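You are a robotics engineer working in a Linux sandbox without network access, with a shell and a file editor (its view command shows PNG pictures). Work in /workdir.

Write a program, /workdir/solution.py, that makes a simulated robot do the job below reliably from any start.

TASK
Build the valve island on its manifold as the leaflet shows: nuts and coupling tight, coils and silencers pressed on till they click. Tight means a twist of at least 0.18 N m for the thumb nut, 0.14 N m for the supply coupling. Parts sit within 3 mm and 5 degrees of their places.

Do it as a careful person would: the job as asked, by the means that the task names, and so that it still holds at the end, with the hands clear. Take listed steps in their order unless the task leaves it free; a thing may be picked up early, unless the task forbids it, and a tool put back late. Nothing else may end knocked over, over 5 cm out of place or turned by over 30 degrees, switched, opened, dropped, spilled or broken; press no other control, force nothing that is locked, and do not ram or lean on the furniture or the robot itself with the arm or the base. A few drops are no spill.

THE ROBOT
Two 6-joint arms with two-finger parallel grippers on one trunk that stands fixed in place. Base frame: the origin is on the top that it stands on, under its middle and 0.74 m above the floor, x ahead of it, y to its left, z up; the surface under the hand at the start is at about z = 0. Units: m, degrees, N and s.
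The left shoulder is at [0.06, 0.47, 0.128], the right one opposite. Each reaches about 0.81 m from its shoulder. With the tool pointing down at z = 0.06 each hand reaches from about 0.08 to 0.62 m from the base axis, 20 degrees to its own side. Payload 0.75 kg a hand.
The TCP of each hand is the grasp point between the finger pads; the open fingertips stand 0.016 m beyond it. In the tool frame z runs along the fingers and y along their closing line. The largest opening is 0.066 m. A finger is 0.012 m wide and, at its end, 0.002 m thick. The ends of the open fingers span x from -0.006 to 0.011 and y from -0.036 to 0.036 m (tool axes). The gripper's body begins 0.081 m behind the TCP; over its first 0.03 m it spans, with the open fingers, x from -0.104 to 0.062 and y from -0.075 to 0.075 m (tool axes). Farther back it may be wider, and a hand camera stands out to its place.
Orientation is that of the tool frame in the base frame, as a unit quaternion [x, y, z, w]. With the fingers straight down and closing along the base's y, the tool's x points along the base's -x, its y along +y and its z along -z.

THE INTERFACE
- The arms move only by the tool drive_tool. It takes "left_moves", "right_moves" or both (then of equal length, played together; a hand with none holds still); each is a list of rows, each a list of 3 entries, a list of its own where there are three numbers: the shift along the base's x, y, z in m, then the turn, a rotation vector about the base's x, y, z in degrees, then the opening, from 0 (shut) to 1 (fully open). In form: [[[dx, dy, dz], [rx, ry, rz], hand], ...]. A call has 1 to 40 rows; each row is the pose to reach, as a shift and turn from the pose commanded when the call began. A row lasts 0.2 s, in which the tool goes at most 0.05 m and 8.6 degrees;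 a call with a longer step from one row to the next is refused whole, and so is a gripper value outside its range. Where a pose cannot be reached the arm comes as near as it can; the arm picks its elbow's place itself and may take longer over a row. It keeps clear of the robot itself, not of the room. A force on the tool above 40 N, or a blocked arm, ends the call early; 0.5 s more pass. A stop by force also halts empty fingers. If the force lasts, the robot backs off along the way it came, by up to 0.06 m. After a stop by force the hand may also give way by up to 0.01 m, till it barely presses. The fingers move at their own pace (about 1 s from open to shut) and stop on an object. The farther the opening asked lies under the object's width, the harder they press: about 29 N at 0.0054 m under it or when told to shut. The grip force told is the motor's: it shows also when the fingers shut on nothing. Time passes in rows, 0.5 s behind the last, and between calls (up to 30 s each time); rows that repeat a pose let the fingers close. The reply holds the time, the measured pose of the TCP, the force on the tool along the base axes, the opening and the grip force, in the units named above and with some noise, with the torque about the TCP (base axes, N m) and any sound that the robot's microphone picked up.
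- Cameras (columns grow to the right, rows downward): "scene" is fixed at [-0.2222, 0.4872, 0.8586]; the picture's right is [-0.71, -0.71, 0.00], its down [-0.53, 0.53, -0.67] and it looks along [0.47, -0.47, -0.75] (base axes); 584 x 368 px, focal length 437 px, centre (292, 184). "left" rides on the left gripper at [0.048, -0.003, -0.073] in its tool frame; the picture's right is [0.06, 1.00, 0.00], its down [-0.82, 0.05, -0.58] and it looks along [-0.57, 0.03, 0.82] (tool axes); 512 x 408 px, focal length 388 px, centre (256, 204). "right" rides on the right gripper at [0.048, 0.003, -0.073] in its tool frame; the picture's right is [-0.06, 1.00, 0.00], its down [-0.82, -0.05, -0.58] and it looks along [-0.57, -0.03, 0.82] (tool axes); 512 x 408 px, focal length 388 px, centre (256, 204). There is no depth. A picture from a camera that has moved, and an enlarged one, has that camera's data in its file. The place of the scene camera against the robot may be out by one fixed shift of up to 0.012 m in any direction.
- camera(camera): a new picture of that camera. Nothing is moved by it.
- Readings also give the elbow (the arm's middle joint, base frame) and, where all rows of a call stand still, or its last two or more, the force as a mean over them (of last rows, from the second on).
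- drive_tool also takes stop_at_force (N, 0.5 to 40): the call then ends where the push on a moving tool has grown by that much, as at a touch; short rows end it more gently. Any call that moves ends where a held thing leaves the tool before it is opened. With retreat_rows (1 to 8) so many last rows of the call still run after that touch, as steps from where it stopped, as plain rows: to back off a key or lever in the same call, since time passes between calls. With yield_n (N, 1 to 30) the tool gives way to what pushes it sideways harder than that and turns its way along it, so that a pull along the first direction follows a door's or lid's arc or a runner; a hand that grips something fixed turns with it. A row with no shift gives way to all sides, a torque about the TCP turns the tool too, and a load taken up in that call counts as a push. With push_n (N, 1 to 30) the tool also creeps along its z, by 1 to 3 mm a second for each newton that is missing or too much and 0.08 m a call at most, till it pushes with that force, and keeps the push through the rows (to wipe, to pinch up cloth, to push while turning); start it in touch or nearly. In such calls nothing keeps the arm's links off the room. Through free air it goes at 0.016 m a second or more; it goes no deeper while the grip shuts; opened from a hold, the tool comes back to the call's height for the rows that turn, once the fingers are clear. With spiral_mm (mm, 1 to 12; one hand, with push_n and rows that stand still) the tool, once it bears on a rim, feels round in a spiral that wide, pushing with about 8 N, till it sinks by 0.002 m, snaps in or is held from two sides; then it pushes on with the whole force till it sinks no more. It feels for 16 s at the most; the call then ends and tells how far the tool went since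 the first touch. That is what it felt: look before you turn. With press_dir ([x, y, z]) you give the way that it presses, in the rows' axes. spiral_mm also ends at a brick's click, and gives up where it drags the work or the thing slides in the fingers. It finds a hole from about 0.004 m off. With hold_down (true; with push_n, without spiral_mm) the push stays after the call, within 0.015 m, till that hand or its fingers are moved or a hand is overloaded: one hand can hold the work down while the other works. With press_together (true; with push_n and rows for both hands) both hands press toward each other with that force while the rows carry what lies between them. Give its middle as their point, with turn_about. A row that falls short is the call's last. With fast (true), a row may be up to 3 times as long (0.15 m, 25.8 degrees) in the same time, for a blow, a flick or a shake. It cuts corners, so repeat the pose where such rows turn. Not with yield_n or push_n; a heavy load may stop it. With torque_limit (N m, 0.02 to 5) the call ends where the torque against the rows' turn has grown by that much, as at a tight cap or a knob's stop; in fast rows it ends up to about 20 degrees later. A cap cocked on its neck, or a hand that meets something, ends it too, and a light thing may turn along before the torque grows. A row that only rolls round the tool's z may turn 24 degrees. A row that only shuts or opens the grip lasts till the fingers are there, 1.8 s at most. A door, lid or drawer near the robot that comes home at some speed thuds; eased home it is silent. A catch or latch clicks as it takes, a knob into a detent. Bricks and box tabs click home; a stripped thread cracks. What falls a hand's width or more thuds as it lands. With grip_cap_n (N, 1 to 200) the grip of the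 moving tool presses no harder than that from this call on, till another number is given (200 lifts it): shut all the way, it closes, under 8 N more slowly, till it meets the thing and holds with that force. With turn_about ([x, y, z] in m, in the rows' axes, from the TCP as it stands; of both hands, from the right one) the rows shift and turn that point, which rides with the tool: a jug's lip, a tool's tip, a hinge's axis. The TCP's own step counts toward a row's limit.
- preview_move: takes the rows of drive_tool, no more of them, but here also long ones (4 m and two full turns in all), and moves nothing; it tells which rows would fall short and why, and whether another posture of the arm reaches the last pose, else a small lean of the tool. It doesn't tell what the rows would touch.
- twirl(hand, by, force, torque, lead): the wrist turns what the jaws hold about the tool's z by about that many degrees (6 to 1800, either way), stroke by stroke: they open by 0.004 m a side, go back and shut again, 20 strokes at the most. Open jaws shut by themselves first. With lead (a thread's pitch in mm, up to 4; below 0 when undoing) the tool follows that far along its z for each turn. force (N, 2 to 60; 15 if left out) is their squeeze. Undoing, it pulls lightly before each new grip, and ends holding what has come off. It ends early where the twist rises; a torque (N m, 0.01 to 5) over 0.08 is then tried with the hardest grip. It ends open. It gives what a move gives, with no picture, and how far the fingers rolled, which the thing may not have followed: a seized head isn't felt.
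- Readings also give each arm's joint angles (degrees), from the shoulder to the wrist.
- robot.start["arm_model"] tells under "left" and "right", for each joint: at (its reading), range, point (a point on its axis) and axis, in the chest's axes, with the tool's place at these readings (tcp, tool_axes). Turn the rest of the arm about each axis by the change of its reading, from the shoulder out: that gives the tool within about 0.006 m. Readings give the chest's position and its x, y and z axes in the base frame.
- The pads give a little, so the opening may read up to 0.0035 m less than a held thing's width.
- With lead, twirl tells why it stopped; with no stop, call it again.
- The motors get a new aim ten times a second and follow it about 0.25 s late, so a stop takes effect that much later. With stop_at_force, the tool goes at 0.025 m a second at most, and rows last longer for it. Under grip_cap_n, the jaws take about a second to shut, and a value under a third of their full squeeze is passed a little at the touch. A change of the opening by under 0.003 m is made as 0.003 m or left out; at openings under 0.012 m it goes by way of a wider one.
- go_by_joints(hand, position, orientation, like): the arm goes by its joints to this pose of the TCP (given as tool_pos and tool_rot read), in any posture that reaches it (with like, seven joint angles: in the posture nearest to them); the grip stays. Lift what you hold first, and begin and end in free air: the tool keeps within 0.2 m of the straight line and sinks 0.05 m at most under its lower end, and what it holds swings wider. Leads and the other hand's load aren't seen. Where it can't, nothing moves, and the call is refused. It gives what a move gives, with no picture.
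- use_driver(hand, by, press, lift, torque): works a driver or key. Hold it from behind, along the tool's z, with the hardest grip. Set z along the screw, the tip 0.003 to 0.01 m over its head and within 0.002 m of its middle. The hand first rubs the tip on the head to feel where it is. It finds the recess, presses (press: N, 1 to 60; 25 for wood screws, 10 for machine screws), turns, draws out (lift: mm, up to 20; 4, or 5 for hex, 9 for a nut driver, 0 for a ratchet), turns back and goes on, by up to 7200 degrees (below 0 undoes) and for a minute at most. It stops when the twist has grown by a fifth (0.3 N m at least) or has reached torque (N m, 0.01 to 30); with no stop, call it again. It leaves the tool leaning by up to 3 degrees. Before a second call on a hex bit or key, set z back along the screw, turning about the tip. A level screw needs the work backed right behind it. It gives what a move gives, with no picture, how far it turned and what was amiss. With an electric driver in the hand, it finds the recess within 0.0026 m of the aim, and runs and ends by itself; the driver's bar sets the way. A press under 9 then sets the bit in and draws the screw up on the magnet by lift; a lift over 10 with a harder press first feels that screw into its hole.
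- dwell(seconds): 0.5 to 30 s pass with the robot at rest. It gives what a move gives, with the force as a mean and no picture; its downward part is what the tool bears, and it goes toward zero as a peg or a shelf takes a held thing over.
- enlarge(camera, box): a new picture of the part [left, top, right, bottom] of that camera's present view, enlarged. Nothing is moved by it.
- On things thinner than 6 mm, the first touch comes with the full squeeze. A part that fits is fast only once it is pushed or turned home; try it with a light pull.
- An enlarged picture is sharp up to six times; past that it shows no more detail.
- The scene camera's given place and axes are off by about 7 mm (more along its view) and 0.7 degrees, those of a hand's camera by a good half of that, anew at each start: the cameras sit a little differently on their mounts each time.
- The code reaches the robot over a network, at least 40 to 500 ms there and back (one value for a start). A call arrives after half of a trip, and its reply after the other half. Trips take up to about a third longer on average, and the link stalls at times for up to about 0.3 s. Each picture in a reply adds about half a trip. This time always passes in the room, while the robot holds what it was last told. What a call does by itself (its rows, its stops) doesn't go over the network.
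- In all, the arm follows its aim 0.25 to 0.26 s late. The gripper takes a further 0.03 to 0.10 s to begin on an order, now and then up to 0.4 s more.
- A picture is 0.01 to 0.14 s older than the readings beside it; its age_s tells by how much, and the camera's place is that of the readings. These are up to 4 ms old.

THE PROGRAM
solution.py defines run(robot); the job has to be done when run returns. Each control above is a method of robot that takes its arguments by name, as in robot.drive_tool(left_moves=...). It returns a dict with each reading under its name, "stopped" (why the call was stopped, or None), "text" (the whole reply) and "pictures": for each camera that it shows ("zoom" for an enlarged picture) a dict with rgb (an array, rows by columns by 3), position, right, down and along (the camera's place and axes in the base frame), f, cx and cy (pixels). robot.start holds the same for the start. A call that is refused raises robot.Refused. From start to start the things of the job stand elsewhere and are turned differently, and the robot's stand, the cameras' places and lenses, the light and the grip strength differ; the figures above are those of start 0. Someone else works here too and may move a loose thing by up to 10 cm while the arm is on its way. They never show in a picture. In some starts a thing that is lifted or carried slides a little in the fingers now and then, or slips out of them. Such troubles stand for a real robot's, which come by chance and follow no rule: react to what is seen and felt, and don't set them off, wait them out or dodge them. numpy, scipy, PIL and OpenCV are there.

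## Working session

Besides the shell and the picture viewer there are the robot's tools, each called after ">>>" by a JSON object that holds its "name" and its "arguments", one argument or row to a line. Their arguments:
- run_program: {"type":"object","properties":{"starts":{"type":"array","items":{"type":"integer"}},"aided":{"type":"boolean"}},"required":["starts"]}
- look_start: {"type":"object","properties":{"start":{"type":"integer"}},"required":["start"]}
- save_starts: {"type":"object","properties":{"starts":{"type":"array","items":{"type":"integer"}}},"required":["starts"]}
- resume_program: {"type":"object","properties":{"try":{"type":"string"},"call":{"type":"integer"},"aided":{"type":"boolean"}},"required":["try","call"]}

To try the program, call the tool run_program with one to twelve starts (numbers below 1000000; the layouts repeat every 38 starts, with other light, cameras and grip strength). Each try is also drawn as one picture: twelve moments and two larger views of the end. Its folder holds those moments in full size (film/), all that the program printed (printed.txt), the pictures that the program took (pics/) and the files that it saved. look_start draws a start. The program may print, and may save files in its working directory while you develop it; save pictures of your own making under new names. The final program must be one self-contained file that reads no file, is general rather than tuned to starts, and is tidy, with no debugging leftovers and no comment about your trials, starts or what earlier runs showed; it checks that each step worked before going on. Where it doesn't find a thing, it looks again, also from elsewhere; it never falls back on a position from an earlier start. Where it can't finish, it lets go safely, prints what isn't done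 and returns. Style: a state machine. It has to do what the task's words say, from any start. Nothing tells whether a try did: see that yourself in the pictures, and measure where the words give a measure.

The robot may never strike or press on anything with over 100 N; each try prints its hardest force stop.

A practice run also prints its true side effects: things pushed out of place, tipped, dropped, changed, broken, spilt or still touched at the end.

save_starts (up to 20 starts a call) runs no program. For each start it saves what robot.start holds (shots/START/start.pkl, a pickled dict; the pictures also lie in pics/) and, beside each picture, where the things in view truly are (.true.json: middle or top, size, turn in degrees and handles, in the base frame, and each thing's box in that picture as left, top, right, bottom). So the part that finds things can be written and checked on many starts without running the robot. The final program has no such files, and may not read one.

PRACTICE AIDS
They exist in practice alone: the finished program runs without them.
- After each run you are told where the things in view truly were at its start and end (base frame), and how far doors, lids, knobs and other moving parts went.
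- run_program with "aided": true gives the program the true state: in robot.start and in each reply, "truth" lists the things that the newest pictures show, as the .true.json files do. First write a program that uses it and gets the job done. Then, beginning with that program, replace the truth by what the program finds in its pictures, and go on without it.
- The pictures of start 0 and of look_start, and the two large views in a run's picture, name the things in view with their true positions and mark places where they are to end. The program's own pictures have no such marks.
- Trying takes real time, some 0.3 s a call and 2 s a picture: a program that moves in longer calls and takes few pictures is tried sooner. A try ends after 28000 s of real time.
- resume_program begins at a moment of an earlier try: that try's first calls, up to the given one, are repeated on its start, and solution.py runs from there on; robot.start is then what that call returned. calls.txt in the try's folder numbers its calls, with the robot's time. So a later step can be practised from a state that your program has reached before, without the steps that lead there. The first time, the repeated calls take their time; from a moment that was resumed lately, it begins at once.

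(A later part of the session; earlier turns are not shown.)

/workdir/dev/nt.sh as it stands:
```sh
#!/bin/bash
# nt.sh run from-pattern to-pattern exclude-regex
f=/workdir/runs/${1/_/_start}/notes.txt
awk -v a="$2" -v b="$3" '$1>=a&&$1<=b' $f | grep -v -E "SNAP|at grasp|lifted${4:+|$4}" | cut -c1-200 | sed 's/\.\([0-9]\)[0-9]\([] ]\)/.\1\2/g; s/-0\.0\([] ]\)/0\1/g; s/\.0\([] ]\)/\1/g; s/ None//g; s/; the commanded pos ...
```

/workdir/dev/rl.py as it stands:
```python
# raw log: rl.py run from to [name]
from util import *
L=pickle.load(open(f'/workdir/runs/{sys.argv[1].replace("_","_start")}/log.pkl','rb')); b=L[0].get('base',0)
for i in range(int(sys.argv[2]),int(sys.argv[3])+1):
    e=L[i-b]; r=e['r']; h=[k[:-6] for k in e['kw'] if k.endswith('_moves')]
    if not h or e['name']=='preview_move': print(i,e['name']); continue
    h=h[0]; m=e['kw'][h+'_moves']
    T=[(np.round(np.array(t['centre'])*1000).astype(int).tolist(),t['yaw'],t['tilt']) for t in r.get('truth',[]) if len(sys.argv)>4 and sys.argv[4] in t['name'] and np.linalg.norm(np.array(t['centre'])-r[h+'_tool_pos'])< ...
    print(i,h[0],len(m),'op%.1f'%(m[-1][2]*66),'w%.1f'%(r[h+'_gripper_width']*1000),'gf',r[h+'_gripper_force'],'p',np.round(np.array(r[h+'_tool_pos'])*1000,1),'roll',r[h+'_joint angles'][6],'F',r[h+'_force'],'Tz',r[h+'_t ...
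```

```bash
cd /workdir; cat src/e_arm.py src/f_zkinds.py; cat dev/shim.py
```

```text
# ---------------------------------------------------------------------------------------------
# Moving an arm. Its joints stick within a band round their command, so each move leads them by
# that slack and then takes the lead back, which leaves them at rest where they are wanted.
# ---------------------------------------------------------------------------------------------

DOWN = spin(Y, 180)
OPEN = 66.0
STIFFNESS = np.array([43, 265, 227, 10, 37, 10]) * RAD    # N m for a degree of each joint


class Trouble(Exception):
    """A step did not go as it should."""


class Dropped(Trouble):
    """The part is no longer in the hand."""


def pose_in(reply, name):
    return pose(np.multiply(reply[name + "_tool_pos"], 1000),
                Rotation.from_quat(reply[name + "_tool_rot"]).as_matrix())


def row_for(T, base, opening):
    return [((T[:3, 3] - base[:3, 3]) / 1000).tolist(), turn_of(T @ inv(base)).tolist(), opening / OPEN]


def camera_in(picture):
    axes = np.c_[picture["right"], picture["down"], picture["along"]]
    return pose(np.multiply(picture["position"], 1000), Rotation.from_matrix(axes).as_matrix())


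class Arm:
    """One arm with its hand and camera. Joint angles q are as read; poses are the true ones."""

    def __init__(self, robot, name):
        self.robot, self.name = robot, name
        start = robot.start
        model = start["arm_model"][name]
        self.chain = Chain(model, np.array(start["chest position"]))
        self.q = np.array(model["at"])[JOINTS]
        self.given_mount = inv(self.chain.forward(self.q)) @ camera_in(start["pictures"][name])
        self.mount = self.given_mount
        self.offset = np.zeros(6)
        self.drift = np.eye(4)    # what the last close look added to the calibration
        self.lag = np.zeros(6)
        self.opening = OPEN
        self.clicked = False
        self.read(start)

    def read(self, reply):
        q = np.array(reply[self.name + "_joint angles"])[JOINTS]
        T, near = pose_in(reply, self.name), self.chain.forward(q)
        weights = 1 / np.array([0.1, 0.1, 0.1, 0.06, 0.06, 0.06])
        gap = np.r_[T[:3, 3] - near[:3, 3], turn_of(T @ inv(near))]
        A = np.vstack([self.chain.jacobian(q) * weights[:, None], np.eye(6) / 0.04])
        self.q = q + np.linalg.lstsq(A, np.r_[gap * weights, np.zeros(6)], rcond=None)[0]
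        self.width = 1000 * reply[self.name + "_gripper_width"]
        self.twist = -np.array(reply[self.name + "_torque"]) @ T[:3, 2]    # against a clockwise roll
        self.clicked |= any(sound in str(reply.get("heard")) for sound in ("snap", "click"))
        self.reply = reply

    def tool_at(self, q):
        return self.drift @ self.chain.forward(q + self.offset)

    @property
    def tool(self):
        return self.tool_at(self.q)

    @property
    def rolled(self):
        """The wrist's roll, clockwise as seen from behind the hand."""
        return self.chain.hand * self.q[5]

    def joints_for(self, T):
        q = self.chain.inverse(inv(self.drift) @ T) - self.offset
        q[..., 5] = wrap(q[..., 5])
        return q

    def stretch(self, q):
        return np.linalg.norm((self.chain.links(q)[1] - self.chain.shoulder)[..., :2], axis=-1) - 450

    def slack(self, q):
        return np.array([0.17, 1.12, 0.47, 0.19, 0.26, 0.2]) + np.multiply.outer(self.stretch(q), [0, 0.0019, 0, 0, 0, 0])

    def sag(self, q):
        return np.array([0, -1.25, -0.3, 0, 0, 0]) + np.multiply.outer(self.stretch(q), [0, -0.003, 0, 0, 0, 0])

    def path(self, q0, q1, step=40.0, turn=8.0):
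        """Joint angles from q0 to q1 along which the tool swings evenly round the waist."""
        def between(s):
            q = q0 + np.multiply.outer(s, q1 - q0)
            T = self.tool_at(q)
            ends = self.tool_at(np.array([q0, q1]))[:, :3, 3] - self.chain.shoulder
            radius, bearing, height = (np.interp(s, [0, 1], v) for v in (
                np.hypot(ends[:, 0], ends[:, 1]), np.unwrap(np.arctan2(ends[:, 1], ends[:, 0])), ends[:, 2]))
            T[:, :3, 3] = self.chain.shoulder + np.c_[radius * np.cos(bearing), radius * np.sin(bearing), height]
            even = self.joints_for(T)
            even[:, 5] = q[:, 5] + wrap(even[:, 5] - q[:, 5])
            return np.where(np.isnan(even).any(1, keepdims=True), q, even)

        T = self.tool_at(between(np.linspace(0, 1, 9)))
        length = np.linalg.norm(np.diff(T[:, :3, 3], axis=0), axis=1).sum()
        swing = sum(norm(turn_of(b @ inv(a))) for a, b in zip(T, T[1:]))
        count = int(max(1, np.ceil(length / step), np.ceil(swing / turn)))
        steps = np.ones(count) if count < 3 else np.r_[0.35, 0.7, np.ones(count - 2), 0.7, 0.35]
        return between(np.r_[0, np.cumsum(steps)] / steps.sum())

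    def play(self, aims, **options):
        """Commands the joints through these angles; tells why that was stopped, if it was."""
        aims = np.vstack([self.q + self.lag, aims])
        poses = list(self.chain.forward(aims + self.sag(aims)))
        track = poses[:1]
        for a, b in zip(poses, poses[1:]):
            gap, turn = b[:3, 3] - a[:3, 3], turn_of(b @ inv(a))
            count = int(max(norm(gap) / 49.5, norm(turn) / 8.5)) + 1
            track += [pose(a[:3, 3] + gap * s, pose(turn=turn * s)[:3, :3] @ a[:3, :3])
                      for s in np.arange(1, count + 1) / count]
        for first in range(0, len(track) - 1, 40):
            rows = [row_for(T, track[first], self.opening) for T in track[first + 1:first + 41]]
            self.read(self.robot.drive_tool(**{self.name + "_moves": rows}, **options))
            if self.reply["stopped"]:
                self.lag = np.zeros(6)
                if "left the tool" in self.reply["stopped"]:
                    raise Dropped(f"the part slipped out of the {self.name} hand")
                return self.reply["stopped"]
        self.lag = aims[-1] - self.q
        return None

    def follow(self, path, hold=1, free=True, **options):
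        """Follows a path of joint angles that begins where the arm is, and comes to rest."""
        moves = np.diff(path, axis=0)
        ways = np.zeros_like(moves)
        for i, move in enumerate(moves):
            ways[i] = np.where(np.abs(move) > 0.015, np.sign(move), ways[i - 1])
        led = path + np.vstack([ways[:1], ways]) * self.slack(path)
        stop = self.play(np.vstack([led] + [led[-1]] * hold + [path[-1]]), **options)
        if free and not stop:
            self.lag = np.zeros(6)
        return stop

    def go(self, T, step=40.0, **options):
        return self.follow(self.path(self.q, self.joints_for(T), step), **options)

    def can_reach(self, T):
        """Whether the robot lets the tool go straight to a pose near by; it keeps clear of itself."""
        base, aim = self.chain.forward(np.array([self.q + self.lag + self.sag(self.q), self.joints_for(T)]))
        reply = self.robot.preview_move(**{self.name + "_moves": [row_for(aim, base, self.opening)]})
        return "robot's body" not in reply["text"]

    def step(self, change, **options):
        """Moves single joints a little; the others stay stuck where they are."""
        return self.follow(np.array([self.q, self.q + change]), **options)

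    def nudge(self, point, goal, facing):
        """Brings a point of the tool over a goal, and turns the tool about the upright by `facing`,
        by the wrist's joints alone."""
        J = self.chain.jacobian(self.q + self.offset)[:, 3:]
        here = apply(self.tool, point)
        rows = np.vstack([(J[:3] + np.cross(J[3:].T * RAD, here - self.tool[:3, 3]).T)[:2], J[5]])
        change = np.linalg.solve(rows.T @ rows + 0.02 * np.eye(3), rows.T @ np.r_[(goal - here)[:2], facing])
        return self.step(np.r_[0, 0, 0, np.where(np.abs(change) > 0.1, 0.8 * change, 0)])

    def dip(self, depth, **options):
        """Lowers the tool a little by the shoulder alone."""
        return self.step(np.eye(6)[1] * -depth / self.chain.jacobian(self.q + self.offset)[2, 1], **options)

    def lead_for(self, force):
        """How far the joints' aims must lead them for the tool to press straight down with a force."""
        torques = -force * self.chain.jacobian(self.q + self.offset)[2] / RAD / 1000
        return torques / STIFFNESS + self.slack(self.q) * np.clip(torques / 0.5, -1, 1)

    def push(self, force, posture=None, rows=4):
        """Presses straight down, from where the tool is or from a posture near it; below 0 it pulls."""
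        aim = (self.q if posture is None else posture) + self.lead_for(force)
        return self.play(np.linspace(self.q + self.lag, aim, rows + 1)[np.r_[1:rows + 1, rows]])

    def roll(self, angle, pace=8.2, **options):
        """Rolls the wrist about the tool's z, leaving the other joints' aims as they are."""
        shares = np.linspace(0, 1, int(abs(angle) / pace) + 2)[1:]
        return self.play(self.q + self.lag + np.outer(shares, np.eye(6)[5] * self.chain.hand * angle), **options)

    def grip(self, opening, **options):
        self.opening = float(np.clip(opening, 0, OPEN))
        return self.play([self.q + self.lag], **options)

    def view_of(self, picture):
        """The picture as a view; its camera's pose is also the finest reading of the joints."""
        self.q = self.chain.inverse(camera_in(picture) @ inv(self.given_mount))
        view = View(picture, self.tool @ self.mount)
        view.arm, view.q, view.width = self, self.q, self.width
        return view

    def look(self):
        return self.view_of(self.robot.camera(camera=self.name)["pictures"][self.name])

    def enlarge(self, view, points, border=1.25):
        """An enlarged picture of these points, from where the view was taken."""
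        pixels = np.clip(view.project(points)[0], 0, view.size)
        low, high = pixels.min(0), pixels.max(0)
        size = view.size * np.clip(border * ((high - low) / view.size).max(), 1 / 6, 1)
        corner = np.clip((low + high - size) / 2, 0, view.size - size)
        box = [int(round(v)) for v in (*corner, *(corner + size))]
        return self.view_of(self.robot.enlarge(camera=self.name, box=box)["pictures"]["zoom"])


# ---------------------------------------------------------------------------------------------
# The kinds of parts: how each can lie and how it can be gripped.
# ---------------------------------------------------------------------------------------------

TIP = 15.2
TILTS = [0, 180] + [side * tilt for tilt in (15, 30, 42, 48, 54, 60, 75, 90, 105, 120, 132, 138, 150, 165) for side in (1, -1)]


def grips(centre, closing, width, depth, cost=0.0, tilts=TILTS, pad=3.0):
    """Grips (tool's pose, width, cost) round a centre, with the fingertips `depth` beyond it."""
    down = -Z if abs(closing[2]) < 0.5 else Y
    return [(pose(centre, np.c_[np.cross(y, down), y, down]) @ spin(Y, tilt) @ shift(-pad, 0, depth - TIP), width, cost)
            for y in (closing, -closing) for tilt in tilts]


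def round_grips(height, width, depth, step, first=0, **options):
    return [grip for angle in range(first, 180, step)
            for grip in grips((0, 0, height), spin(Z, angle)[:3, 0], width, depth, **options)]


def resting(shape, turn):
    """The shape, turned so, on the table with its middle over the origin."""
    T = turn @ pose(-shape.middle)
    return shift(z=-apply(T, shape.corners)[:, 2].min()) @ T


class Kind:
    """A kind of part. It looks the same again after a turn by `period` degrees, is made fast by
    `fixing`, and goes onto its seat with the tool leaning by `lean` at most. It is laid out in one
    of the `usual` turns, and may also lie in the `fallen` ones."""

    def __init__(self, name, shape, ways_to_grip, fixing, usual, fallen, period=360, lean=0, tight=0.0, thread=0.0):
        self.name, self.shape, self.fixing, self.period, self.lean = name, shape, fixing, period, lean
        self.tight, self.thread = tight, thread
        self.round = period < 90
        self.rests = [resting(shape, turn) for turn in usual + fallen]
        self.usual = self.rests[:len(usual)]
        self.grips, self.widths, self.grip_costs = (np.array(column) for column in zip(*ways_to_grip))


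BODY_GRIPS = grips((0, 0, 13), Y, 54, 6, cost=0.3) + grips((0, -15, 11), Z, 22, 4, cost=2) + grips((0, -15, 13), X, 24, 5, cost=2)
VALVE_GRIPS = grips((0, 4, 25), X, 24, 7) + grips((0, 19, 25), X, 24, 7, cost=2) + BODY_GRIPS
BLANK_GRIPS = grips((0, 2, 17), X, 24, 5) + grips((0, 17, 20), X, 24, 5, cost=2) + BODY_GRIPS
# The bar is held with its shorter end away from the camera, where the camera sees that end's hole.
BAR_GRIPS = [grip for x in (-19, 19) for grip in grips((x, 0, 6), Y, 16, 3.5, tilts=[0, 180, 12, -12]) if inv(grip[0])[0, 3] > 0]
BAR_GRIPS += [grip for x in (-80, -55, 55, 80) for grip in grips((x, 0, 6), Y, 16, 3.5, cost=abs(x) / 10, tilts=[0, 15, -15, 30, -30])]
BAR_GRIPS += grips((0, 0, 5), Z, 16, -4.5, cost=2, tilts=[0, 180])    # beside its upper edge, to push it over
COIL_GRIPS = (grips((0, 0, 20), X, 24, 6) + grips((0, 0, 14), X, 24, 5, cost=1) + grips((0, 0, 14), Z, 28, 4, cost=1)
              + grips((0, 6.5, 12), Y, 41, 4, cost=2))
SILENCER_GRIPS = (round_grips(26, 17.4, 6, 30, tilts=TILTS[:4]) + round_grips(20, 18, 4.5, 30, tilts=TILTS[4:])
                  + grips((0, 0, 19.5), Z, 39, 3, cost=4))
# What is screwed on is held on the wrist's axis.
NUT_GRIPS = (round_grips(10, 26, 4, 30, tilts=[0], pad=0) + round_grips(8.5, 26, 2, 30, tilts=TILTS[1:])
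             + grips((0, 0, 7.5), Z, 15, 3, cost=2))
COUPLING_GRIPS = (round_grips(11, 26, 5, 60, tilts=[0], pad=0) + round_grips(9, 26, 5, 60, 30, tilts=TILTS[2:])
                  + grips((0, 0, 18.5), Z, 37, 4, cost=4))

UPRIGHT, INVERTED = np.eye(4), spin(X, 180)
SIDEWAYS = [spin(axis, angle) for axis in (Y, X) for angle in (90, -90)]
SILVER = Kind("silver valve", valve_shape("white"), VALVE_GRIPS, "set", [UPRIGHT], SIDEWAYS + [spin(X, 133)], lean=30)
RED = Kind("red valve", valve_shape("red"), VALVE_GRIPS, "set", [UPRIGHT], SIDEWAYS + [spin(X, 133)], lean=30)
BLANK = Kind("blanking block", blank_shape(), BLANK_GRIPS, "set", [UPRIGHT], SIDEWAYS + [spin(X, 165.5)], lean=30)
BAR = Kind("clamp bar", bar_shape(), BAR_GRIPS, "set", [UPRIGHT], [spin(X, 90)], period=180, lean=15)
NUT = Kind("thumb nut", nut_shape(), NUT_GRIPS, "screw", [UPRIGHT], [INVERTED, spin(Y, 90)], period=12, tight=0.18, thread=7.4)
COIL = Kind("coil", coil_shape(), COIL_GRIPS, "snap", [UPRIGHT], SIDEWAYS + [INVERTED], lean=15)
SILENCER = Kind("silencer", silencer_shape(), SILENCER_GRIPS, "snap", [spin(Y, 93.4), UPRIGHT], [], period=15)
COUPLING = Kind("supply coupling", coupling_shape(), COUPLING_GRIPS, "screw", [spin(Y, 90), UPRIGHT], [spin(Y, 107)], period=60, tight=0.14, thread=7)
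COUPLING.rests[0][2, 3], COUPLING.rests[2][2, 3] = 12.0, 16.4    # it lies a little lower than its corners tell
SMALL_KINDS = [SILVER, RED, BLANK, NUT, COIL, SILENCER, COUPLING]


import pickle, time, traceback
class LogRobot:
    def __init__(s,robot):
        s._r=robot; s.Refused=robot.Refused; s.start=robot.start; s._log=[]; s._last={}; s._rec('start',{},robot.start,0); s._notes=open('notes.txt','w')
    def _rec(s,name,kw,r,dt):
        e={k:v for k,v in r.items() if k!='pictures'}
        e['pictures']={c:{k:v for k,v in p.items() if k!='rgb'} for c,p in r.get('pictures',{}).items()}
        s._last.update({h:np.array(r[h+'_tool_pos']) for h in('left','right') if h+'_tool_pos' in r})
        s._log.append(dict(name=name,kw=kw,r=e,dt=dt,extra=[]))
    def __getattr__(s,name):
        f=getattr(s._r,name)
        def call(**kw):
            t=time.time(); r=f(**kw); s._rec(name,kw,r,time.time()-t); return r
        return call
    def _save(s):
        pickle.dump(s._log,open('log.pkl','wb')); s._notes.flush()
LOG=[None]
def _fmt(x):
    if isinstance(x,(float,np.floating)): return '%.2f'%x
    if isinstance(x,(list,tuple)): return '('+' '.join(_fmt(y) for y in x)+')'
    if isinstance(x,np.ndarray): return '['+' '.join(_fmt(y) for y in x)+']'
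    return str(x)
def note(*a):
    print(len(LOG[0]._log)-1+BASE[0],*[_fmt(x) for x in a],file=LOG[0]._notes)
def keep(tag,**d): LOG[0]._log[-1]['extra'].append((tag,d))
BASE=[0]
_KINDS={k.name:k for k in SMALL_KINDS+[BAR]}
def snapshot(eyes,tag=''):
    sc=eyes.scene; cal=sc.calibration
    d=dict(call=len(LOG[0]._log)-1+BASE[0],busy=eyes.busy and eyes.busy.name,manifold=cal.manifold,leaflet=sc.leaflet,tape=sc.tape,
      arms={a.name:{k:v for k,v in vars(a).items() if k not in('robot','chain','reply')} for a in sc.arms},
      chains={a.name:vars(a.chain) for a in sc.arms},
      fs={a.name:v for a,v in cal.finger_sightings.items()},sight=[(s[0].name,)+s[1:] for s in cal.sightings],
      seats=[{k:(v and 1 if k=="waits_for" else v) for k,v in vars(s).items() if k!="kind"} for s in sc.seats],
      loose=[dict(vars(p),kind=p.kind.name,barred=set()) for p in sc.loose])
    pickle.dump(d,open('snap_%d.pkl'%d['call'],'wb')); note('SNAP',tag); LOG[0]._save()
def restore(robot,d):
    arms=[]
    for n,v in d['arms'].items():
        a=Arm.__new__(Arm); vars(a).update(v); a.robot=robot; a.chain=Chain.__new__(Chain); vars(a.chain).update(d['chains'][n]); a.chain.range[4,0]=10; arms.append(a)
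    A={a.name:a for a in arms}; sc=Scene(arms); cal=sc.calibration
    cal.manifold=d['manifold']; sc.leaflet=d['leaflet']; sc.tape=d.get('tape'); cal.finger_sightings={A[n]:v for n,v in d['fs'].items()}; cal.sightings=[(A[s[0]],)+s[1:] for s in d['sight']]
    for s,v in zip(sc.seats,d['seats']): vars(s).update({k:x for k,x in v.items() if k not in('local','entry','name')})
    for s in sc.seats: s.attempts=0
    sc.seats[5].waits_for=None if d["seats"][5].get("waits_for",1) is None else sc.seats[6]
    for v in d['loose']:
        p=Part(_KINDS[v['kind']],v['T']); vars(p).update({k:x for k,x in v.items() if k!='kind'}); sc.loose.append(p)
    BASE[0]=d['call']
    if LOG[0]: LOG[0]._log[0]['base']=d['call']
    return sc,A.get(d['busy'])
NAMES={'silver air valve':'silver valve','red air valve':'red valve','solenoid coil':'coil','exhaust silencer':'silencer'}
def truth_note(kind,high=0.045):
    for t in LOG[0]._log[-1]['r'].get('truth',[]):
        if NAMES.get(t['name'],t['name'])==kind.name and t['centre'][2]>high and min(norm(np.array(t['centre'][:2])-LOG[0]._last[h][:2]) for h in LOG[0]._last)<0.09+(high==0): note('   TRUE',np.array(t['centre'])*1000,t['yaw'],t['tilt'])
def true_part(kind,place):
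    ts=[t for t in LOG[0]._log[-1]['r'].get('truth',[]) if t['name']!='leaflet']
    if not ts: return ''
    t=min(ts,key=lambda t:norm(np.array(t['centre'][:2])*1000-place))
    return 'TRUE %s d%.0f z%.0f yaw%.0f tilt%.0f'%(NAMES.get(t['name'],t['name'])[:6],norm(np.array(t['centre'][:2])*1000-place),t['centre'][2]*1000,t['yaw'],t['tilt'])
def resumed(robot):
    job=Job.__new__(Job); job.robot=robot; job.scene,busy=restore(robot,SNAP); job.eyes=Eyes(job.scene); job.eyes.busy=busy
    job.seat=job.move=job.hand=job.last_place=None; job.fallen=set(); job.surveys=1; job.troubles=0
    for a in job.scene.arms: a.clicked=False
    return job
if SNAP and 'EXPERIMENT' not in globals():
    def run(robot):
        job=resumed(robot); job.run(job.choose)
_run=run
def run(robot):
    LOG[0]=r=LogRobot(robot)
    try: _run(r)
    except Exception:
        print(traceback.format_exc()[-1200:])
    finally: r._save()
```

```bash
cd /workdir/dev; ./nt.sh 035_21 700 830 "STATE|SNAP" | cut -c1-190
```

```text
700 stroke 59.5 [0.2 0.3 9.4 -1.9 0] 6 0.04x 23.2
700    TRUE [299 270 67] -158 0
704    regrip [-0.3 -0.3 1.1]
705 stroke 59.1 [-0.2 0.5 9.2 -1.8 0] 5.8 0.09x 23.2
705    TRUE [299 270 67] 142 0
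709    regrip [-0.6 0 1]
710 stroke 60.1 [0.3 0.4 9.1 -2 0] 5.6 -0.01x 23.2
710    TRUE [299 270 67] 82 0
714    regrip [-0.6 -0.4 1.2]
715 stroke 59.1 [0.1 0.6 9.1 -2 0] 5.4 0.05x 23.2
715    TRUE [299 270 66] 21 0
719    regrip [-0.5 -0.4 1.1]
720 stroke 60 [-0.5 0.6 8.5 -2.1 0] 5.2 0.00x 23.2
720    TRUE [299 270 66] -40 0
724    regrip [-0.7 -0.2 0.6]
725 stroke 59.5 [-0.1 0.5 8 -2 -0.1] 5 0.08x 23.2
725    TRUE [299 270 66] -99 0
729    regrip [-0.5 -0.2 1]
730 stroke 59.3 [0 0.5 8.4 -1.9 0] 4.8 0.04x 23.2
730    TRUE [299 270 66] -159 0
734    regrip [-0.8 -0.9 1.1]
735 stroke 60.1 [-0.3 0.6 8.2 -1.9 0] 4.6 0.05x 23.2
735    TRUE [299 270 65] 139 0
739    regrip [-0.7 -0.7 1.3]
740 stroke 59.3 [-0.2 0.6 7.8 -2.1 0] 4.4 0.07x 23.2
740    TRUE [299 270 65] 80 0
744    regrip [-0.5 0 1.5]
745 stroke 59.6 [1.1 0.8 8.2 -2 -0.2] 4.2 0.06x 23.2
745    TRUE [299 270 65] 21 0
749    regrip [-0.4 0 2.7]
749 TROUBLE the supply coupling is not between the fingers
754 inspect supply coupling 0.7 0.7 [-0.4 0 2.6 -0.3 -0.6 11.8] (0.7 0.7 0.7 0.6 0.7 0.76)
754    TRUE [299 270 65] 12 0
754 MOVE supply coupling left 2 0 False [299.7 271.2] [299.5 270.5 44]
756 island 0.7 241.9 [-0.8 0.3 -0.1 0 -0.3 -0.1]
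759 reached 0.8
760 between 0.7 [0.2 0.5 -0.4 0.1 0.3 -0.4] [0 1.4 0.7]
763 gripped 23.2 26 33 [-0.1 0.5 0.9 -0.1 0.5 0.3]
763 sector (-148 -52) 10
764 pulled 0 [-0.1 -1.5 4.2 -0.1 -0.2 146] (0.4 -0.3 -10.40)
764    TRUE [299 270 65] 12 0
768 TROUBLE the fingers have left the supply coupling
773 inspect supply coupling 0.7 0.7 [0 -0.8 3 -0.4 0.3 30.1] (0.6 0.7 0.7 0.6 0.6 0.70)
773    TRUE [299 270 65] -30 0
773 MOVE supply coupling left 2 0 False [298.9 270.4] [299.5 270.5 44]
775 island 0.6 293.9 [-0.7 -0.2 0.2 0.1 -0.2 0]
779 reached 0.6
780 between 0.7 [0.2 0 -0.5 0 0.5 -0.2] [-0.5 0 0.8]
781 gripped 23.2 26 32.8 [-0.6 0.1 0.8 0.4 0.2 0.1]
781 sector (-148 -52) 10
782 pulled 0.1 [0.1 -1 4.1 0.8 -0.5 163.7] (-2.4 1.7 -15.00)
782    TRUE [299 270 65] -30 0
786    off axis [-5.8 5.4 0.3] 4.45
787    off axis [-3.6 4 0.8] 4.45
788    off axis [-3.3 3.5 0.6] 4.45
790    regrip [-4.8 -0.5 0.7]
791 stroke -3.8 [3.3 2.1 4.8 0.5 0.8] 4.4 -0.00x 23.2 STOP
791    TRUE [299 270 65] -30 0
792 tighten () 23.2
792    TRUE [299 270 65] -31 0
796    off axis [-5.1 5.3 1] 4.47
797    off axis [-3.4 4.1 1.4] 4.47
798    off axis [-1.8 3.6 1] 4.47
800    regrip [-2.4 -0.3 1.3]
804    regrip [-0.4 -0.6 0.4]
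805 stroke 43.4 [0.2 -1.2 4.3 0 1.1] 4.3 0.02x 24.3
805    TRUE [299 270 64] -58 0
809    regrip [-0.4 -1.1 0.1]
810 stroke 60.6 [0.2 -0.7 3.8 0 1] 4.1 0.02x 23.9
810    TRUE [299 270 64] -118 0
814    regrip [-0.2 -0.9 -0.3]
815 stroke 60.7 [0 -1 2.9 -0.1 1] 3.8 0.06x 23.9
815    TRUE [299 270 64] -177 0
819    regrip [-0.4 -1.4 -0.6]
820 stroke 60.5 [0.2 -0.6 2.5 0 1.1] 3.6 -0.00x 23.9
820    TRUE [299 270 64] 124 0
824    regrip [-0.4 -1.2 -1]
825 stroke 60.9 [0.1 -0.9 1.9 -0.1 0.8] 3.4 0.09x 23.9
825    TRUE [299 270 63] 65 0
829    regrip [-0.2 -1 -1.5]
830 stroke 60.9 [0 -1.1 1.4 0 1.1] 3.2 0.05x 23.9
830    TRUE [299 270 63] 6 0
```

```bash
cd /workdir/dev; ./nt.sh 035_21 660 700 "STATE|SNAP" | cut -c1-190; python3 rl.py 035_21 744 750 | cut -c1-260; python3 rl.py 035_21 764 769 | cut -c1-260;  python3 rl.py 035_21 782 800 | cut -c1-260
```

```text
662 released [-1.4 -0.2 -1 -0.1 -0.1 0]
664 MOVE supply coupling left 0 0 False [111.2 49.4] [299.5 270.5 44]
668 hover supply coupling 38.8 0.6 TRUE supply d5 z19 yaw-120 tilt0
669    close 0.6 [1.4 0.7 2.2 0 -0.3 1.1]
671 reached 0.5
672 between 0.6 [0.1 0.2 0.4 0.1 0 0] [0.6 0.1 -0.4]
673 gripped 23.2 26 33.1 [0.6 0.2 -0.4 0 0 0.3]
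674 sector (36 124) 10
676 held 0.4 0.4 70.1 [0.1 1.6 -0.7 1.1 -0.3 -0.3] 
676 island 0.6 201.8 [0 0.9 2.3 0 -0.3 0]
676 error [-0.6 3.7 33.9 1.1 -0.7 -0.4]
678 held 0.7 0.7 106.7 [0.1 1.9 -3.1 1.1 -0.2 0.1] 
678 island 0.7 173.9 [-0.2 0.1 -0.1 0.1 0 0]
679 held 0.5 0.5 182.7 [0.2 1.4 -4.5 -0.1 -0.7 0.7] 
679 error [0.2 1.1 9 -0.9 -0.3 1.3]
680 aligned (0 0) [0 0 13.2 -1.6 -0.6 1.2] 0
681 dipped [0.1 0.7 9.3 -0.9 -0.3 1.4]
681    TRUE [299 269 68] 103 2
682 pushed [0.2 0.7 9.2 -0.9 -0.4 1.4]
682    TRUE [299 269 68] 103 2
683 stroke 83.5 [0.4 0.6 8.3 -1.8 -0.1] 6.7 -0.03x 23.2
683    TRUE [299 270 68] 20 0
684 pulled 1.5 [0.6 0.5 9.9 -1.8 0 -82.1] (-8.7 7 -20.20)
684    TRUE [299 270 68] 20 0
689    regrip [-0.5 -0.4 0.7]
690 stroke 58 [-0.1 0.5 9.3 -1.9 0.1] 6.5 0.04x 23.2
690    TRUE [299 270 68] -39 0
694    regrip [-0.5 -0.5 1]
695 stroke 59.7 [-0.2 0.5 9.4 -1.9 0] 6.3 0.01x 23.2
695    TRUE [299 270 67] -99 0
699    regrip [-0.3 0.1 1]
700 stroke 59.5 [0.2 0.3 9.4 -1.9 0] 6 0.04x 23.2
700    TRUE [299 270 67] -158 0
744 l 1 op0.0 w23.2 gf 32.9 p [299.9 268.1  77.8] roll -64.3 F [1.1, -1.2, -0.3] Tz 0.0 []  
745 l 8 op0.0 w23.2 gf 32.8 p [299.5 269.9  77.7] roll -123.9 F [-2.0, 2.8, -0.2] Tz 0.06 []  
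746 l 3 op0.0 w23.2 gf 32.8 p [299.8 270.   77.8] roll -124.0 F [-3.0, 4.5, 0.3] Tz 0.06 []  
747 l 1 op36.0 w36.1 gf 0.0 p [299.7 268.9  78. ] roll -124.1 F [-3.1, 2.9, -0.2] Tz 0.0 []  
748 l 8 op36.0 w36.1 gf 0.2 p [300.6 267.9  78.1] roll -64.4 F [-1.3, 1.0, -0.5] Tz 0.01 []  
749 l 1 op0.0 w10.6 gf 33.2 p [300.1 268.   78.8] roll -64.3 F [-3.1, 1.4, 4.1] Tz -0.06 []  
750 l 1 op30.0 w29.6 gf 0.1 p [300.  267.4  78.7] roll -64.3 F [-0.3, 0.1, 0.3] Tz 0.03 []  
764 l 3 op0.0 w23.2 gf 32.9 p [300.4 269.8  70.7] roll -70.4 F [0.4, -0.3, -10.4] Tz -0.03 []  
765 l 3 op0.0 w23.2 gf 33.1 p [300.3 269.7  70.5] roll -70.5 F [0.3, -2.5, 9.4] Tz 0.02 []  
766 l 3 op0.0 w23.2 gf 33.1 p [300.4 269.8  70.6] roll -70.6 F [-0.8, 0.7, 0.5] Tz 0.03 []  
767 l 1 op36.0 w36.1 gf 0.0 p [300.4 269.7  70.5] roll -70.6 F [1.6, -1.1, 0.5] Tz 0.0 []  
768 l 22 op36.0 w35.7 gf 0.0 p [289.5 277.6  71.1] roll 40.5 F [-3.1, 3.4, 1.2] Tz -0.02 [] stopped in row 17 (left hand): the arm was blocked (hand on something  
769 l 1 op30.0 w30.0 gf 0.1 p [289.9 274.9  71.1] roll 40.0 F [-2.7, 0.3, -0.6] Tz -0.02 []  
782 l 3 op0.0 w23.2 gf 32.8 p [300.4 270.5  70.1] roll -53.1 F [-2.4, 1.7, -15.0] Tz -0.02 []  
783 l 3 op0.0 w23.2 gf 33.1 p [300.3 270.4  69.9] roll -53.1 F [3.1, -1.6, 13.5] Tz 0.08 []  
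784 l 3 op0.0 w23.2 gf 33.1 p [300.3 270.4  70. ] roll -53.1 F [1.4, 0.5, 1.5] Tz 0.03 []  
785 l 1 op36.0 w36.1 gf 0.2 p [299.9 270.4  70. ] roll -53.1 F [-0.1, 0.9, 0.1] Tz 0.03 []  
786 l 22 op36.0 w35.0 gf 0.0 p [294.6 276.1  70.3] roll 37.5 F [0.6, 7.5, 2.9] Tz -0.34 [] stopped in row 15 (left hand): the arm was blocked (hand on something  
787 l 4 op36.0 w33.4 gf 0.1 p [296.8 274.5  70.9] roll 35.9 F [-10.3, 18.9, 11.2] Tz -0.91 []  
788 l 4 op36.0 w33.1 gf 0.2 p [297.1 274.   70.7] roll 35.0 F [-19.5, 23.0, 12.8] Tz -1.05 []  
789 l 4 op36.0 w35.0 gf 0.1 p [298.  274.9  70.9] roll 34.0 F [0.9, 4.9, 8.7] Tz -0.23 [] stopped in row 3 (left hand): the force on the tool passed its limit a 
790 l 1 op0.0 w23.2 gf 33.2 p [295.6 270.   70.8] roll 35.1 F [-1.4, -2.3, 0.0] Tz -0.04 []  
791 l 3 op0.0 w23.2 gf 32.9 p [295.5 269.7  70.8] roll 39.0 F [1.1, 1.0, 1.0] Tz 0.0 [] stopped in row 3 (left hand): the torque grew by the amount asked; the 
792 l 3 op0.0 w23.2 gf 32.7 p [295.5 269.7  70.7] roll 38.4 F [-6.5, 0.8, 9.8] Tz 0.0 []  
793 l 3 op0.0 w23.2 gf 33.2 p [295.5 269.7  70.7] roll 38.2 F [-6.1, 0.8, 11.7] Tz 0.06 []  
794 l 3 op0.0 w23.2 gf 32.8 p [295.5 269.7  70.7] roll 38.2 F [-6.3, 0.1, 12.6] Tz 0.06 []  
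795 l 1 op36.0 w34.2 gf 0.0 p [297.2 274.6  71.1] roll 35.6 F [-9.0, 14.0, 14.6] Tz -0.63 []  
796 l 8 op36.0 w35.3 gf 0.0 p [295.3 275.9  71.1] roll 37.9 F [1.9, 5.5, 2.5] Tz -0.22 [] stopped in row 4 (left hand): the arm was blocked (hand on something o 
797 l 4 op36.0 w34.2 gf 0.1 p [297.1 274.7  71.6] roll 36.4 F [-10.1, 13.7, 10.8] Tz -0.61 []  
798 l 4 op36.0 w33.1 gf 0.0 p [298.6 274.1  71.2] roll 35.2 F [-19.1, 21.1, 15.3] Tz -0.97 []  
799 l 4 op36.0 w35.3 gf 0.1 p [299.7 274.8  71.2] roll 34.4 F [0.0, 3.8, 4.8] Tz -0.16 [] stopped in row 3 (left hand): the force on the tool passed its limit a 
800 l 1 op0.0 w24.3 gf 32.7 p [298.  270.1  71.3] roll 35.2 F [-0.7, -3.6, -0.8] Tz 0.02 []  
```

```bash
cd /workdir; cat src/f_things.py src/j_plan.py
```

```text
# ---------------------------------------------------------------------------------------------
# The things. The manifold's x runs from its supply end along the stations, its y to the rear.
# A part's frame lies in its underside and is parallel to the manifold's when it is fitted.
# ---------------------------------------------------------------------------------------------

DECK = 44.0
STATIONS = [(-57, 0), (-19, 0), (19, 0), (57, 0)]
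STUDS = [(-98, -18), (98, -18)]
EXHAUSTS = [(-98, 25), (98, 25)]
SUPPLY = (-140, 4)
PLATE = (-185, 145, -51.8, 55.8)
BLOCK = (-162.1, 122.1, -36.1, 40.1)
STEP, HEAD, STEM_Y, STEM_TOP, STUD_TOP, BAR_HEIGHT = 22.0, 34.0, 11.0, 60.0, 42.0, 10.0


def manifold_shape():
    s = Shape()
    s.prism(rounded(*PLATE, 6), 0, 12.4, "black", crease=0.1, rim=0.6, foot=0.3)
    s.loft([(rounded(*BLOCK), 12.4), (rounded(*BLOCK), DECK - 1.2), (rounded(*np.add(BLOCK, [1.2, -1.2] * 2)), DECK)],
           "metal", rim=0.5, crease=0.15, foot=0.3)

    def pin(x, y, radius, tip, height, chamfer, bore):
        at = shift(x, y, DECK)
        s.lathe([(radius, 0), (radius, height - chamfer), (tip, height)], "brass", at=at, crease=0, foot=0)
        s.patch(circle(bore, 16), height, "bore", at=at)

    for x, _ in STATIONS:
        pin(x, -14, 4.35, 2.64, 8, 2.4, 2.14)
        pin(x, 14, 2.83, 1.09, 8, 2.4, 0.7)
        s.lathe([(6.2, 0), (6.2, 3.3)], "blue", at=shift(x + 6, BLOCK[2], DECK - 17.5) @ spin(X, 90), crease=0, foot=0)
    for x, y in EXHAUSTS:
        pin(x, y, 4.88, 3.12, 10, 2.5, 2.4)
    pin(*SUPPLY, 5.86, 4.64, 9.3, 1.5, 3.26)
    for x, y in STUDS:
        at = shift(x, y, DECK)
        s.prism(circle(6.2, 6), 0, 20, "metal", at=at, rim=0.5, foot=0.5, crease=0.2)
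        s.lathe([(3.7, 20), (3.7, STUD_TOP - 2), (2.9, STUD_TOP)], "metal", at=at, rim=0.4, crease=0, foot=0)
    for x in (-175, 135):
        for y in (-42, 46):
            s.lathe([(4.3, 0), (4.3, 3.5), (3.5, 4.6)], "white", at=shift(x, y, 12.4), crease=0, rim=0.5)
    return s.done()


def valve_shape(look):
    s = Shape()
    s.prism(rounded(-12, 12, -27, 27, 1.5), 0, STEP, look, foot=0.5)
    s.prism(rounded(-12, 12, -7, 27, 1.5), STEP, HEAD, "black", foot=0)
    s.band(rounded(-12.05, 12.05, -7.05, 27.05, 1.5), STEP, "white", weight=0.7)
    s.lathe([(4.5, HEAD), (4.5, STEM_TOP - 3.2), (2.7, STEM_TOP)], "metal", at=shift(y=STEM_Y), foot=0, crease=0.5, rim=0.6)
    return s.done()


def blank_shape():
    s = Shape()
    s.prism(rounded(-12, 12, -27, 27, 1.5), 0, STEP, "black", foot=0.5, crease=0.15)
    s.prism(rounded(-12, 12, 4, 27, 1.5), STEP, 30, "black", foot=0, crease=0.15)
    return s.done()


def bar_shape():
    s = Shape(2)
    s.prism(rounded(-110, 110, -8, 8, 4.5), 0, BAR_HEIGHT, "blue", foot=0.4, crease=0.15)
    for x, _ in STUDS:
        for height, at in ((BAR_HEIGHT, np.eye(4)), (0, spin(X, 180))):
            s.patch(circle(4.65, 16), height, "black", at=shift(x) @ at, weight=2)
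    return s.done()


def nut_shape():
    s = Shape()
    s.lathe([(6.5, 0), (6.5, 4)], "brass", foot=0.6)
    s.lathe([(13, 4), (13, 15)], "brass", sides=30, foot=0.6)
    for height, at in ((15, np.eye(4)), (0, spin(X, 180))):
        s.patch(circle(4.45, 24), height, "bore", at=at, weight=3)
    return s.done()


def coil_shape():
    s = Shape()
    s.prism(rounded(-12, 12, -14, 14.5, 3.3), 0, 28, "black", foot=0.5)
    s.prism(rounded(-10, 10, 15, 27, 1.5), 1.2, 19.2, "amber", foot=0.7, crease=0.1)
    s.patch(circle(2.4, 16), 19.4, "red", at=shift(y=21))
    for height, at in ((28, np.eye(4)), (0, spin(X, 180))):
        s.patch(circle(5.2, 24), height, "black", at=at)
    return s.done()


def silencer_shape():
    s = Shape()
    s.lathe([(9.45, 0), (9.45, 10.8)], "black", crease=0.1)
    s.lathe([(9.55, 10.8), (8, 37), (6, 39)], "amber", crease=0.1, foot=0)
    s.band(circle(9.6, 24), 10.8, "bore")
    return s.done()


def coupling_shape():
    s = Shape()
    s.loft([(circle(r, 6), z) for r, z in ((12.95, 0), (13.86, 1), (13.86, 14.8), (12.95, 15.8))], "metal", crease=0.5)
    s.lathe([(7.8, 15.8), (7.8, 19.1), (5.8, 20.2)], "metal", foot=0, crease=0.2)
    s.lathe([(5.8, 20.2), (5.8, 26), (4.5, 27), (4.5, 29), (5.8, 30), (5.8, 31), (4.5, 37)], "metal", foot=0, crease=0.2)
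    s.patch(circle(3, 12), 37, "black")
    s.patch(circle(5.9, 6), 0, "black", at=spin(X, 180))
    return s.done()


@lru_cache(maxsize=None)
def fingers(opening):
    """The fingers in the tool's frame."""
    s = Shape(1.5)
    for side in (1, -1):
        def ring(x0, x1, inner, outer):
            return rounded(x0, x1, *sorted((side * (opening / 2 + inner), side * (opening / 2 + outer))))
        s.loft([(ring(-20.2, 18.2, 4.94, 23.17), -34.8), (ring(-1.8, 8.2, -0.27, 1.03), 15.2)], "black", crease=0, foot=0)
        s.loft([(ring(-26, 31, 5, 29), -62), (ring(-20.2, 18.2, 4.94, 23.17), -34.8)], "black", rim=0, crease=0)
    return s.done()


def wrist_shape():
    """The gripper's rail, its two cameras and the wrist, in the tool's frame."""
    s = Shape(4)
    s.prism(rounded(-26, 26, -62, 62), -81, -62, "black")
    s.prism(rounded(-26, 26, -77, 77), -112, -81, "black")
    s.prism(rounded(26, 64, -14, 14), -100, -74, "black")
    s.prism(rounded(-110, -26, -30, 30), -150, -98, "black")
    return s.lathe([(42, -240), (42, -112)], "black", sides=8).done()


def leaflet_shape():
    """The leaflet on its stand; the frame lies in the middle of its front foot."""
    s = Shape(4).loft([(rounded(-210, 210, 0, 8), 0), (rounded(-210, 210, 132, 145), 265)], "white", crease=0)
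    return s.prism(rounded(-210, 210, 0, 193), 0, 3, "white", crease=0).done()


MANIFOLD = manifold_shape()
DECK_BLOCK = Shape(8).prism(rounded(*BLOCK), 12.4, DECK + 10, "metal").done()
WRIST = wrist_shape()
LEAFLET = leaflet_shape()
TAPE = Shape(8).prism(rounded(-6, 6, -1200, 1200), 0, 0.1, "brass", crease=0).done()
MAST = (Shape(4).lathe([(60, 0), (60, 42), (46, 44), (46, 100)], "metal", sides=12)
        .loft([(circle(30, 8), 100), (circle(30, 8) - (120, 0), 700)], "metal").done())
ARM_STAND = (Shape(4).prism(circle(112, 16), 0, 24, "black").prism(rounded(-230, 0, -45, 45), 0, 40, "black")
             .lathe([(70, 24), (70, 80), (52, 90), (52, 170)], "black", sides=12).done())
# The robot does not let a hand come nearer to an arm's stand than this.
KEEP_CLEAR = Shape(8).lathe([(108, 0), (108, 70), (60, 76), (60, 170)], "black", sides=16).done()


# ---------------------------------------------------------------------------------------------
# Planning: what an arm can reach without touching anything, and by which way.
# ---------------------------------------------------------------------------------------------

TRAVEL_HEIGHT = 130.0
SPARE_REACH = 14.0


class Relief:
    """The height of whatever stands on each square millimetre of the table."""

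    CORNER = np.array([-200, -800])

    def __init__(self, things):
        self.height = np.full((1100, 1600), -100, np.float32)
        self.grown = {}
        for shape, T, *_ in things:
            for normals, offsets, _, _, corners in shape.hulls:
                corners, n = apply(T, corners)[:, :2] - self.CORNER, normals @ T[:3, :3].T
                low, high = (np.clip(v, 0, self.height.shape).astype(int) for v in (corners.min(0), corners.max(0) + 2))
                x, y = (np.arange(a, b) + c for a, b, c in zip(low, high, self.CORNER))
                room = offsets + n @ T[:3, 3] - x[:, None, None] * n[:, 0] - y[:, None] * n[:, 1]
                level = room / np.where(np.abs(n[:, 2]) < 1e-6, 1e-6, n[:, 2])
                top, bottom = level[..., n[:, 2] > -1e-6].min(-1), level[..., n[:, 2] <= -1e-6].max(-1)
                patch = self.height[low[0]:high[0], low[1]:high[1]]
                np.maximum(patch, np.where(top >= bottom, top, -100), out=patch)

    def touches(self, points, margin):
        """For arrays of points (..., point, 3): whether any comes within the margin of a thing."""
        if margin not in self.grown:
            form = cv2.MORPH_ELLIPSE if margin < 10 else cv2.MORPH_RECT
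            self.grown[margin] = cv2.dilate(self.height, cv2.getStructuringElement(form, (2 * margin + 1,) * 2)) + margin
        cell = np.clip(np.round(points[..., :2] - self.CORNER), 0, np.subtract(self.height.shape, 1)).astype(int)
        return (points[..., 2] < self.grown[margin][cell[..., 0], cell[..., 1]]).any(-1)


def strain(arm, tools):
    """How hard these poses of the tool are on the arm: 0 if easy, infinite if out of its reach."""
    q = arm.joints_for(tools)
    room = np.minimum(q - arm.chain.range[:, 0], arm.chain.range[:, 1] - q).min(-1)
    spare = arm.chain.spare_reach(tools)
    return np.where((room > 5) & (spare > SPARE_REACH), 2 * ramp(spare, 70, SPARE_REACH) ** 2 + ramp(room, 22, 5), np.inf)


def forearm_points(arm, tools):
    elbow, wrist = arm.chain.links(arm.chain.inverse(tools))[:2]
    return elbow[..., None, :] + (wrist - elbow)[..., None, :] * np.linspace(0, 1, 12)[:, None]


def crowding(arm, tools, opening, relief, margins=(1, 3, 5)):
    """How near the hand comes to things at these poses: 0 if clear, infinite if it touches."""
    tips, wrist = apply(tools, fingers(round(opening)).probes), apply(tools, WRIST.probes)
    lowest = wrist[..., 2].min(-1)
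    touches = (relief.touches(tips, margins[0]) | relief.touches(wrist, 7) | (tips[..., 2].min(-1) < 1) | (lowest < 9)
               | relief.touches(forearm_points(arm, tools), 45))
    tight = sum(0.7 * relief.touches(tips, margin) for margin in margins[1:]) + 1.0 * relief.touches(wrist, 16) + ramp(lowest, 20, 9)
    return np.where(touches, np.inf, tight)


def lean_of(tools):
    """How far tools lean from pointing straight down."""
    return np.degrees(np.arccos(np.clip(-tools[..., 2, 2], -1, 1)))


def outlook(arm, tools, manifold):
    """The share of the manifold's edges that the hand's camera has before it at these poses."""
    c = apply(np.linalg.inv(tools @ arm.mount) @ manifold, MANIFOLD.point[::40])
    return np.all(np.abs(c[..., :2]) < c[..., 2:] * [0.62, 0.5], axis=-1).mean(-1)


def grip_costs(arm, kind, poses, relief, play, care=1):
    """For each pose of a part and each grip: the cost of being there, the fingers open by `play`."""
    tools = poses[:, None] @ kind.grips
    lean, skew = lean_of(tools), np.abs(tools[..., 2, 1])
    cost = np.where((lean < 55) & (skew < 0.3), lean / 30 + ramp(lean, 50, 55) + 4 * skew + kind.grip_costs, np.inf)
    open_ = np.isfinite(cost)
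    cost[open_] += care * np.maximum(strain(arm, tools[open_]), strain(arm, shift(z=20) @ tools[open_]))
    for width in np.unique(kind.widths):
        open_ = np.argwhere(np.isfinite(cost) & (kind.widths == width))
        for first in range(0, len(open_), 500):
            some = tuple(open_[first:first + 500].T)
            cost[some] += crowding(arm, tools[some], min(width + play, OPEN), relief)
    return cost


def vantages(arm, point, distance, relief, near, slants=(35, 22, 48), azimuths=range(0, 360, 15), seen_from=()):
    """Poses of the tool, the best first, from which its camera looks at a point; `near` is a
    posture to keep close to, `seen_from` are earlier views to differ from."""
    cameras = np.array([pose(point) @ spin(Z, azimuth) @ spin(X, 180 + slant) @ shift(z=-distance) @ spin(Z, roll)
                        for slant in slants for azimuth in azimuths for roll in (0, -30, 30, -60, 60)])
    tools = cameras @ inv(arm.mount)
    cost = strain(arm, tools) + np.abs(arm.joints_for(tools) - near) @ [1, 1, 1, 1, 1, 0.5] / 100
    cost += np.abs(lean_of(cameras) - slants[0]) / 20 + np.where(tools[:, 2, 3] < 78, np.inf, 0)
    for view in seen_from:
        cost += 4 * ramp(cameras[:, :3, 2] @ view.camera[:3, 2], 0.75, 0.95)
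    open_ = np.isfinite(cost)
    cost[open_] += crowding(arm, tools[open_], OPEN, relief, (9, 16))
    ends = point + np.c_[circle(14, 6), np.zeros(6)]
    for end in ends:
        line = end + (cameras[:, None, :3, 3] - end) * np.linspace(0.15, 1, 50)[:, None]
        cost += 0.5 * relief.touches(line, 1)
    order = np.argsort(cost)
    return tools[order[np.isfinite(cost[order])]]


def drawn_in(arm, T, radius=np.inf):
    """The pose, moved level toward the shoulder till it is within easy reach and this radius."""
    T = T.copy()
    for _ in range(40):
        out = (T[:3, 3] - arm.chain.tool * T[:3, 2] - arm.chain.shoulder) * [1, 1, 0]
        if arm.chain.spare_reach(T) > SPARE_REACH + 6 and norm(out) < radius:
            break
        T[:3, 3] -= 8 * unit(out)
    return T


def route(arm, goal, relief, load=np.zeros((0, 3))):
    """A path of joint angles to a pose that clears everything, or None. `load`: the points of what
    the hand holds, in the tool's frame."""
    points = np.vstack([fingers(round(max(arm.width, arm.opening))).probes, load])

    def raised(T, height, radius=np.inf):
        return drawn_in(arm, shift(z=max(0, height - apply(T, np.vstack([points, WRIST.probes]))[:, 2].min())) @ T, radius)

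    def clear(q0, q1, margins):
        tools = arm.tool_at(arm.path(q0, q1, 8, 2))
        return not np.any(relief.touches(apply(tools, points), margins[0]) | relief.touches(apply(tools, WRIST.probes), margins[1])
                          | relief.touches(forearm_points(arm, tools), 45) | np.isinf(strain(arm, tools[3:-3])).any())

    def ways():
        first, last = arm.q, arm.joints_for(goal)
        if norm(goal[:3, 3] - arm.tool[:3, 3]) < 120:
            yield [first, first, last, last]
        for height, radius in ((TRAVEL_HEIGHT, np.inf), (TRAVEL_HEIGHT, 420), (TRAVEL_HEIGHT, 320), (300, 420)):
            stops = [raised(T, height, r) for T, r in ((arm.tool, np.inf), (arm.tool, radius), (goal, radius), (goal, np.inf))]
            up, inward, outward, down = np.clip(arm.joints_for(np.array(stops)), *(arm.chain.range + [9, -9]).T)
            for turning in ([], [np.r_[inward[:3], outward[3:]]], [np.r_[outward[:3], inward[3:]]]):
                yield [first, up, inward, *turning, outward, down, last]

    for margins in ((16, 16), (5, 7), (1, 3)):
        for way in ways():
            legs = [(k, a, b) for k, (a, b) in enumerate(zip(way, way[1:])) if not np.abs(b - a).max() < 0.01]
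            # The first leg leads straight up and away, and the last one straight down.
            if not np.isnan(way).any() and all(k == 0 or clear(a, b, (1, 3) if k == len(way) - 2 else margins) for k, a, b in legs):
                return np.vstack([arm.q] + [arm.path(a, b)[1:] for _, a, b in legs] + [way[-1]] * (not legs))
    return None
```

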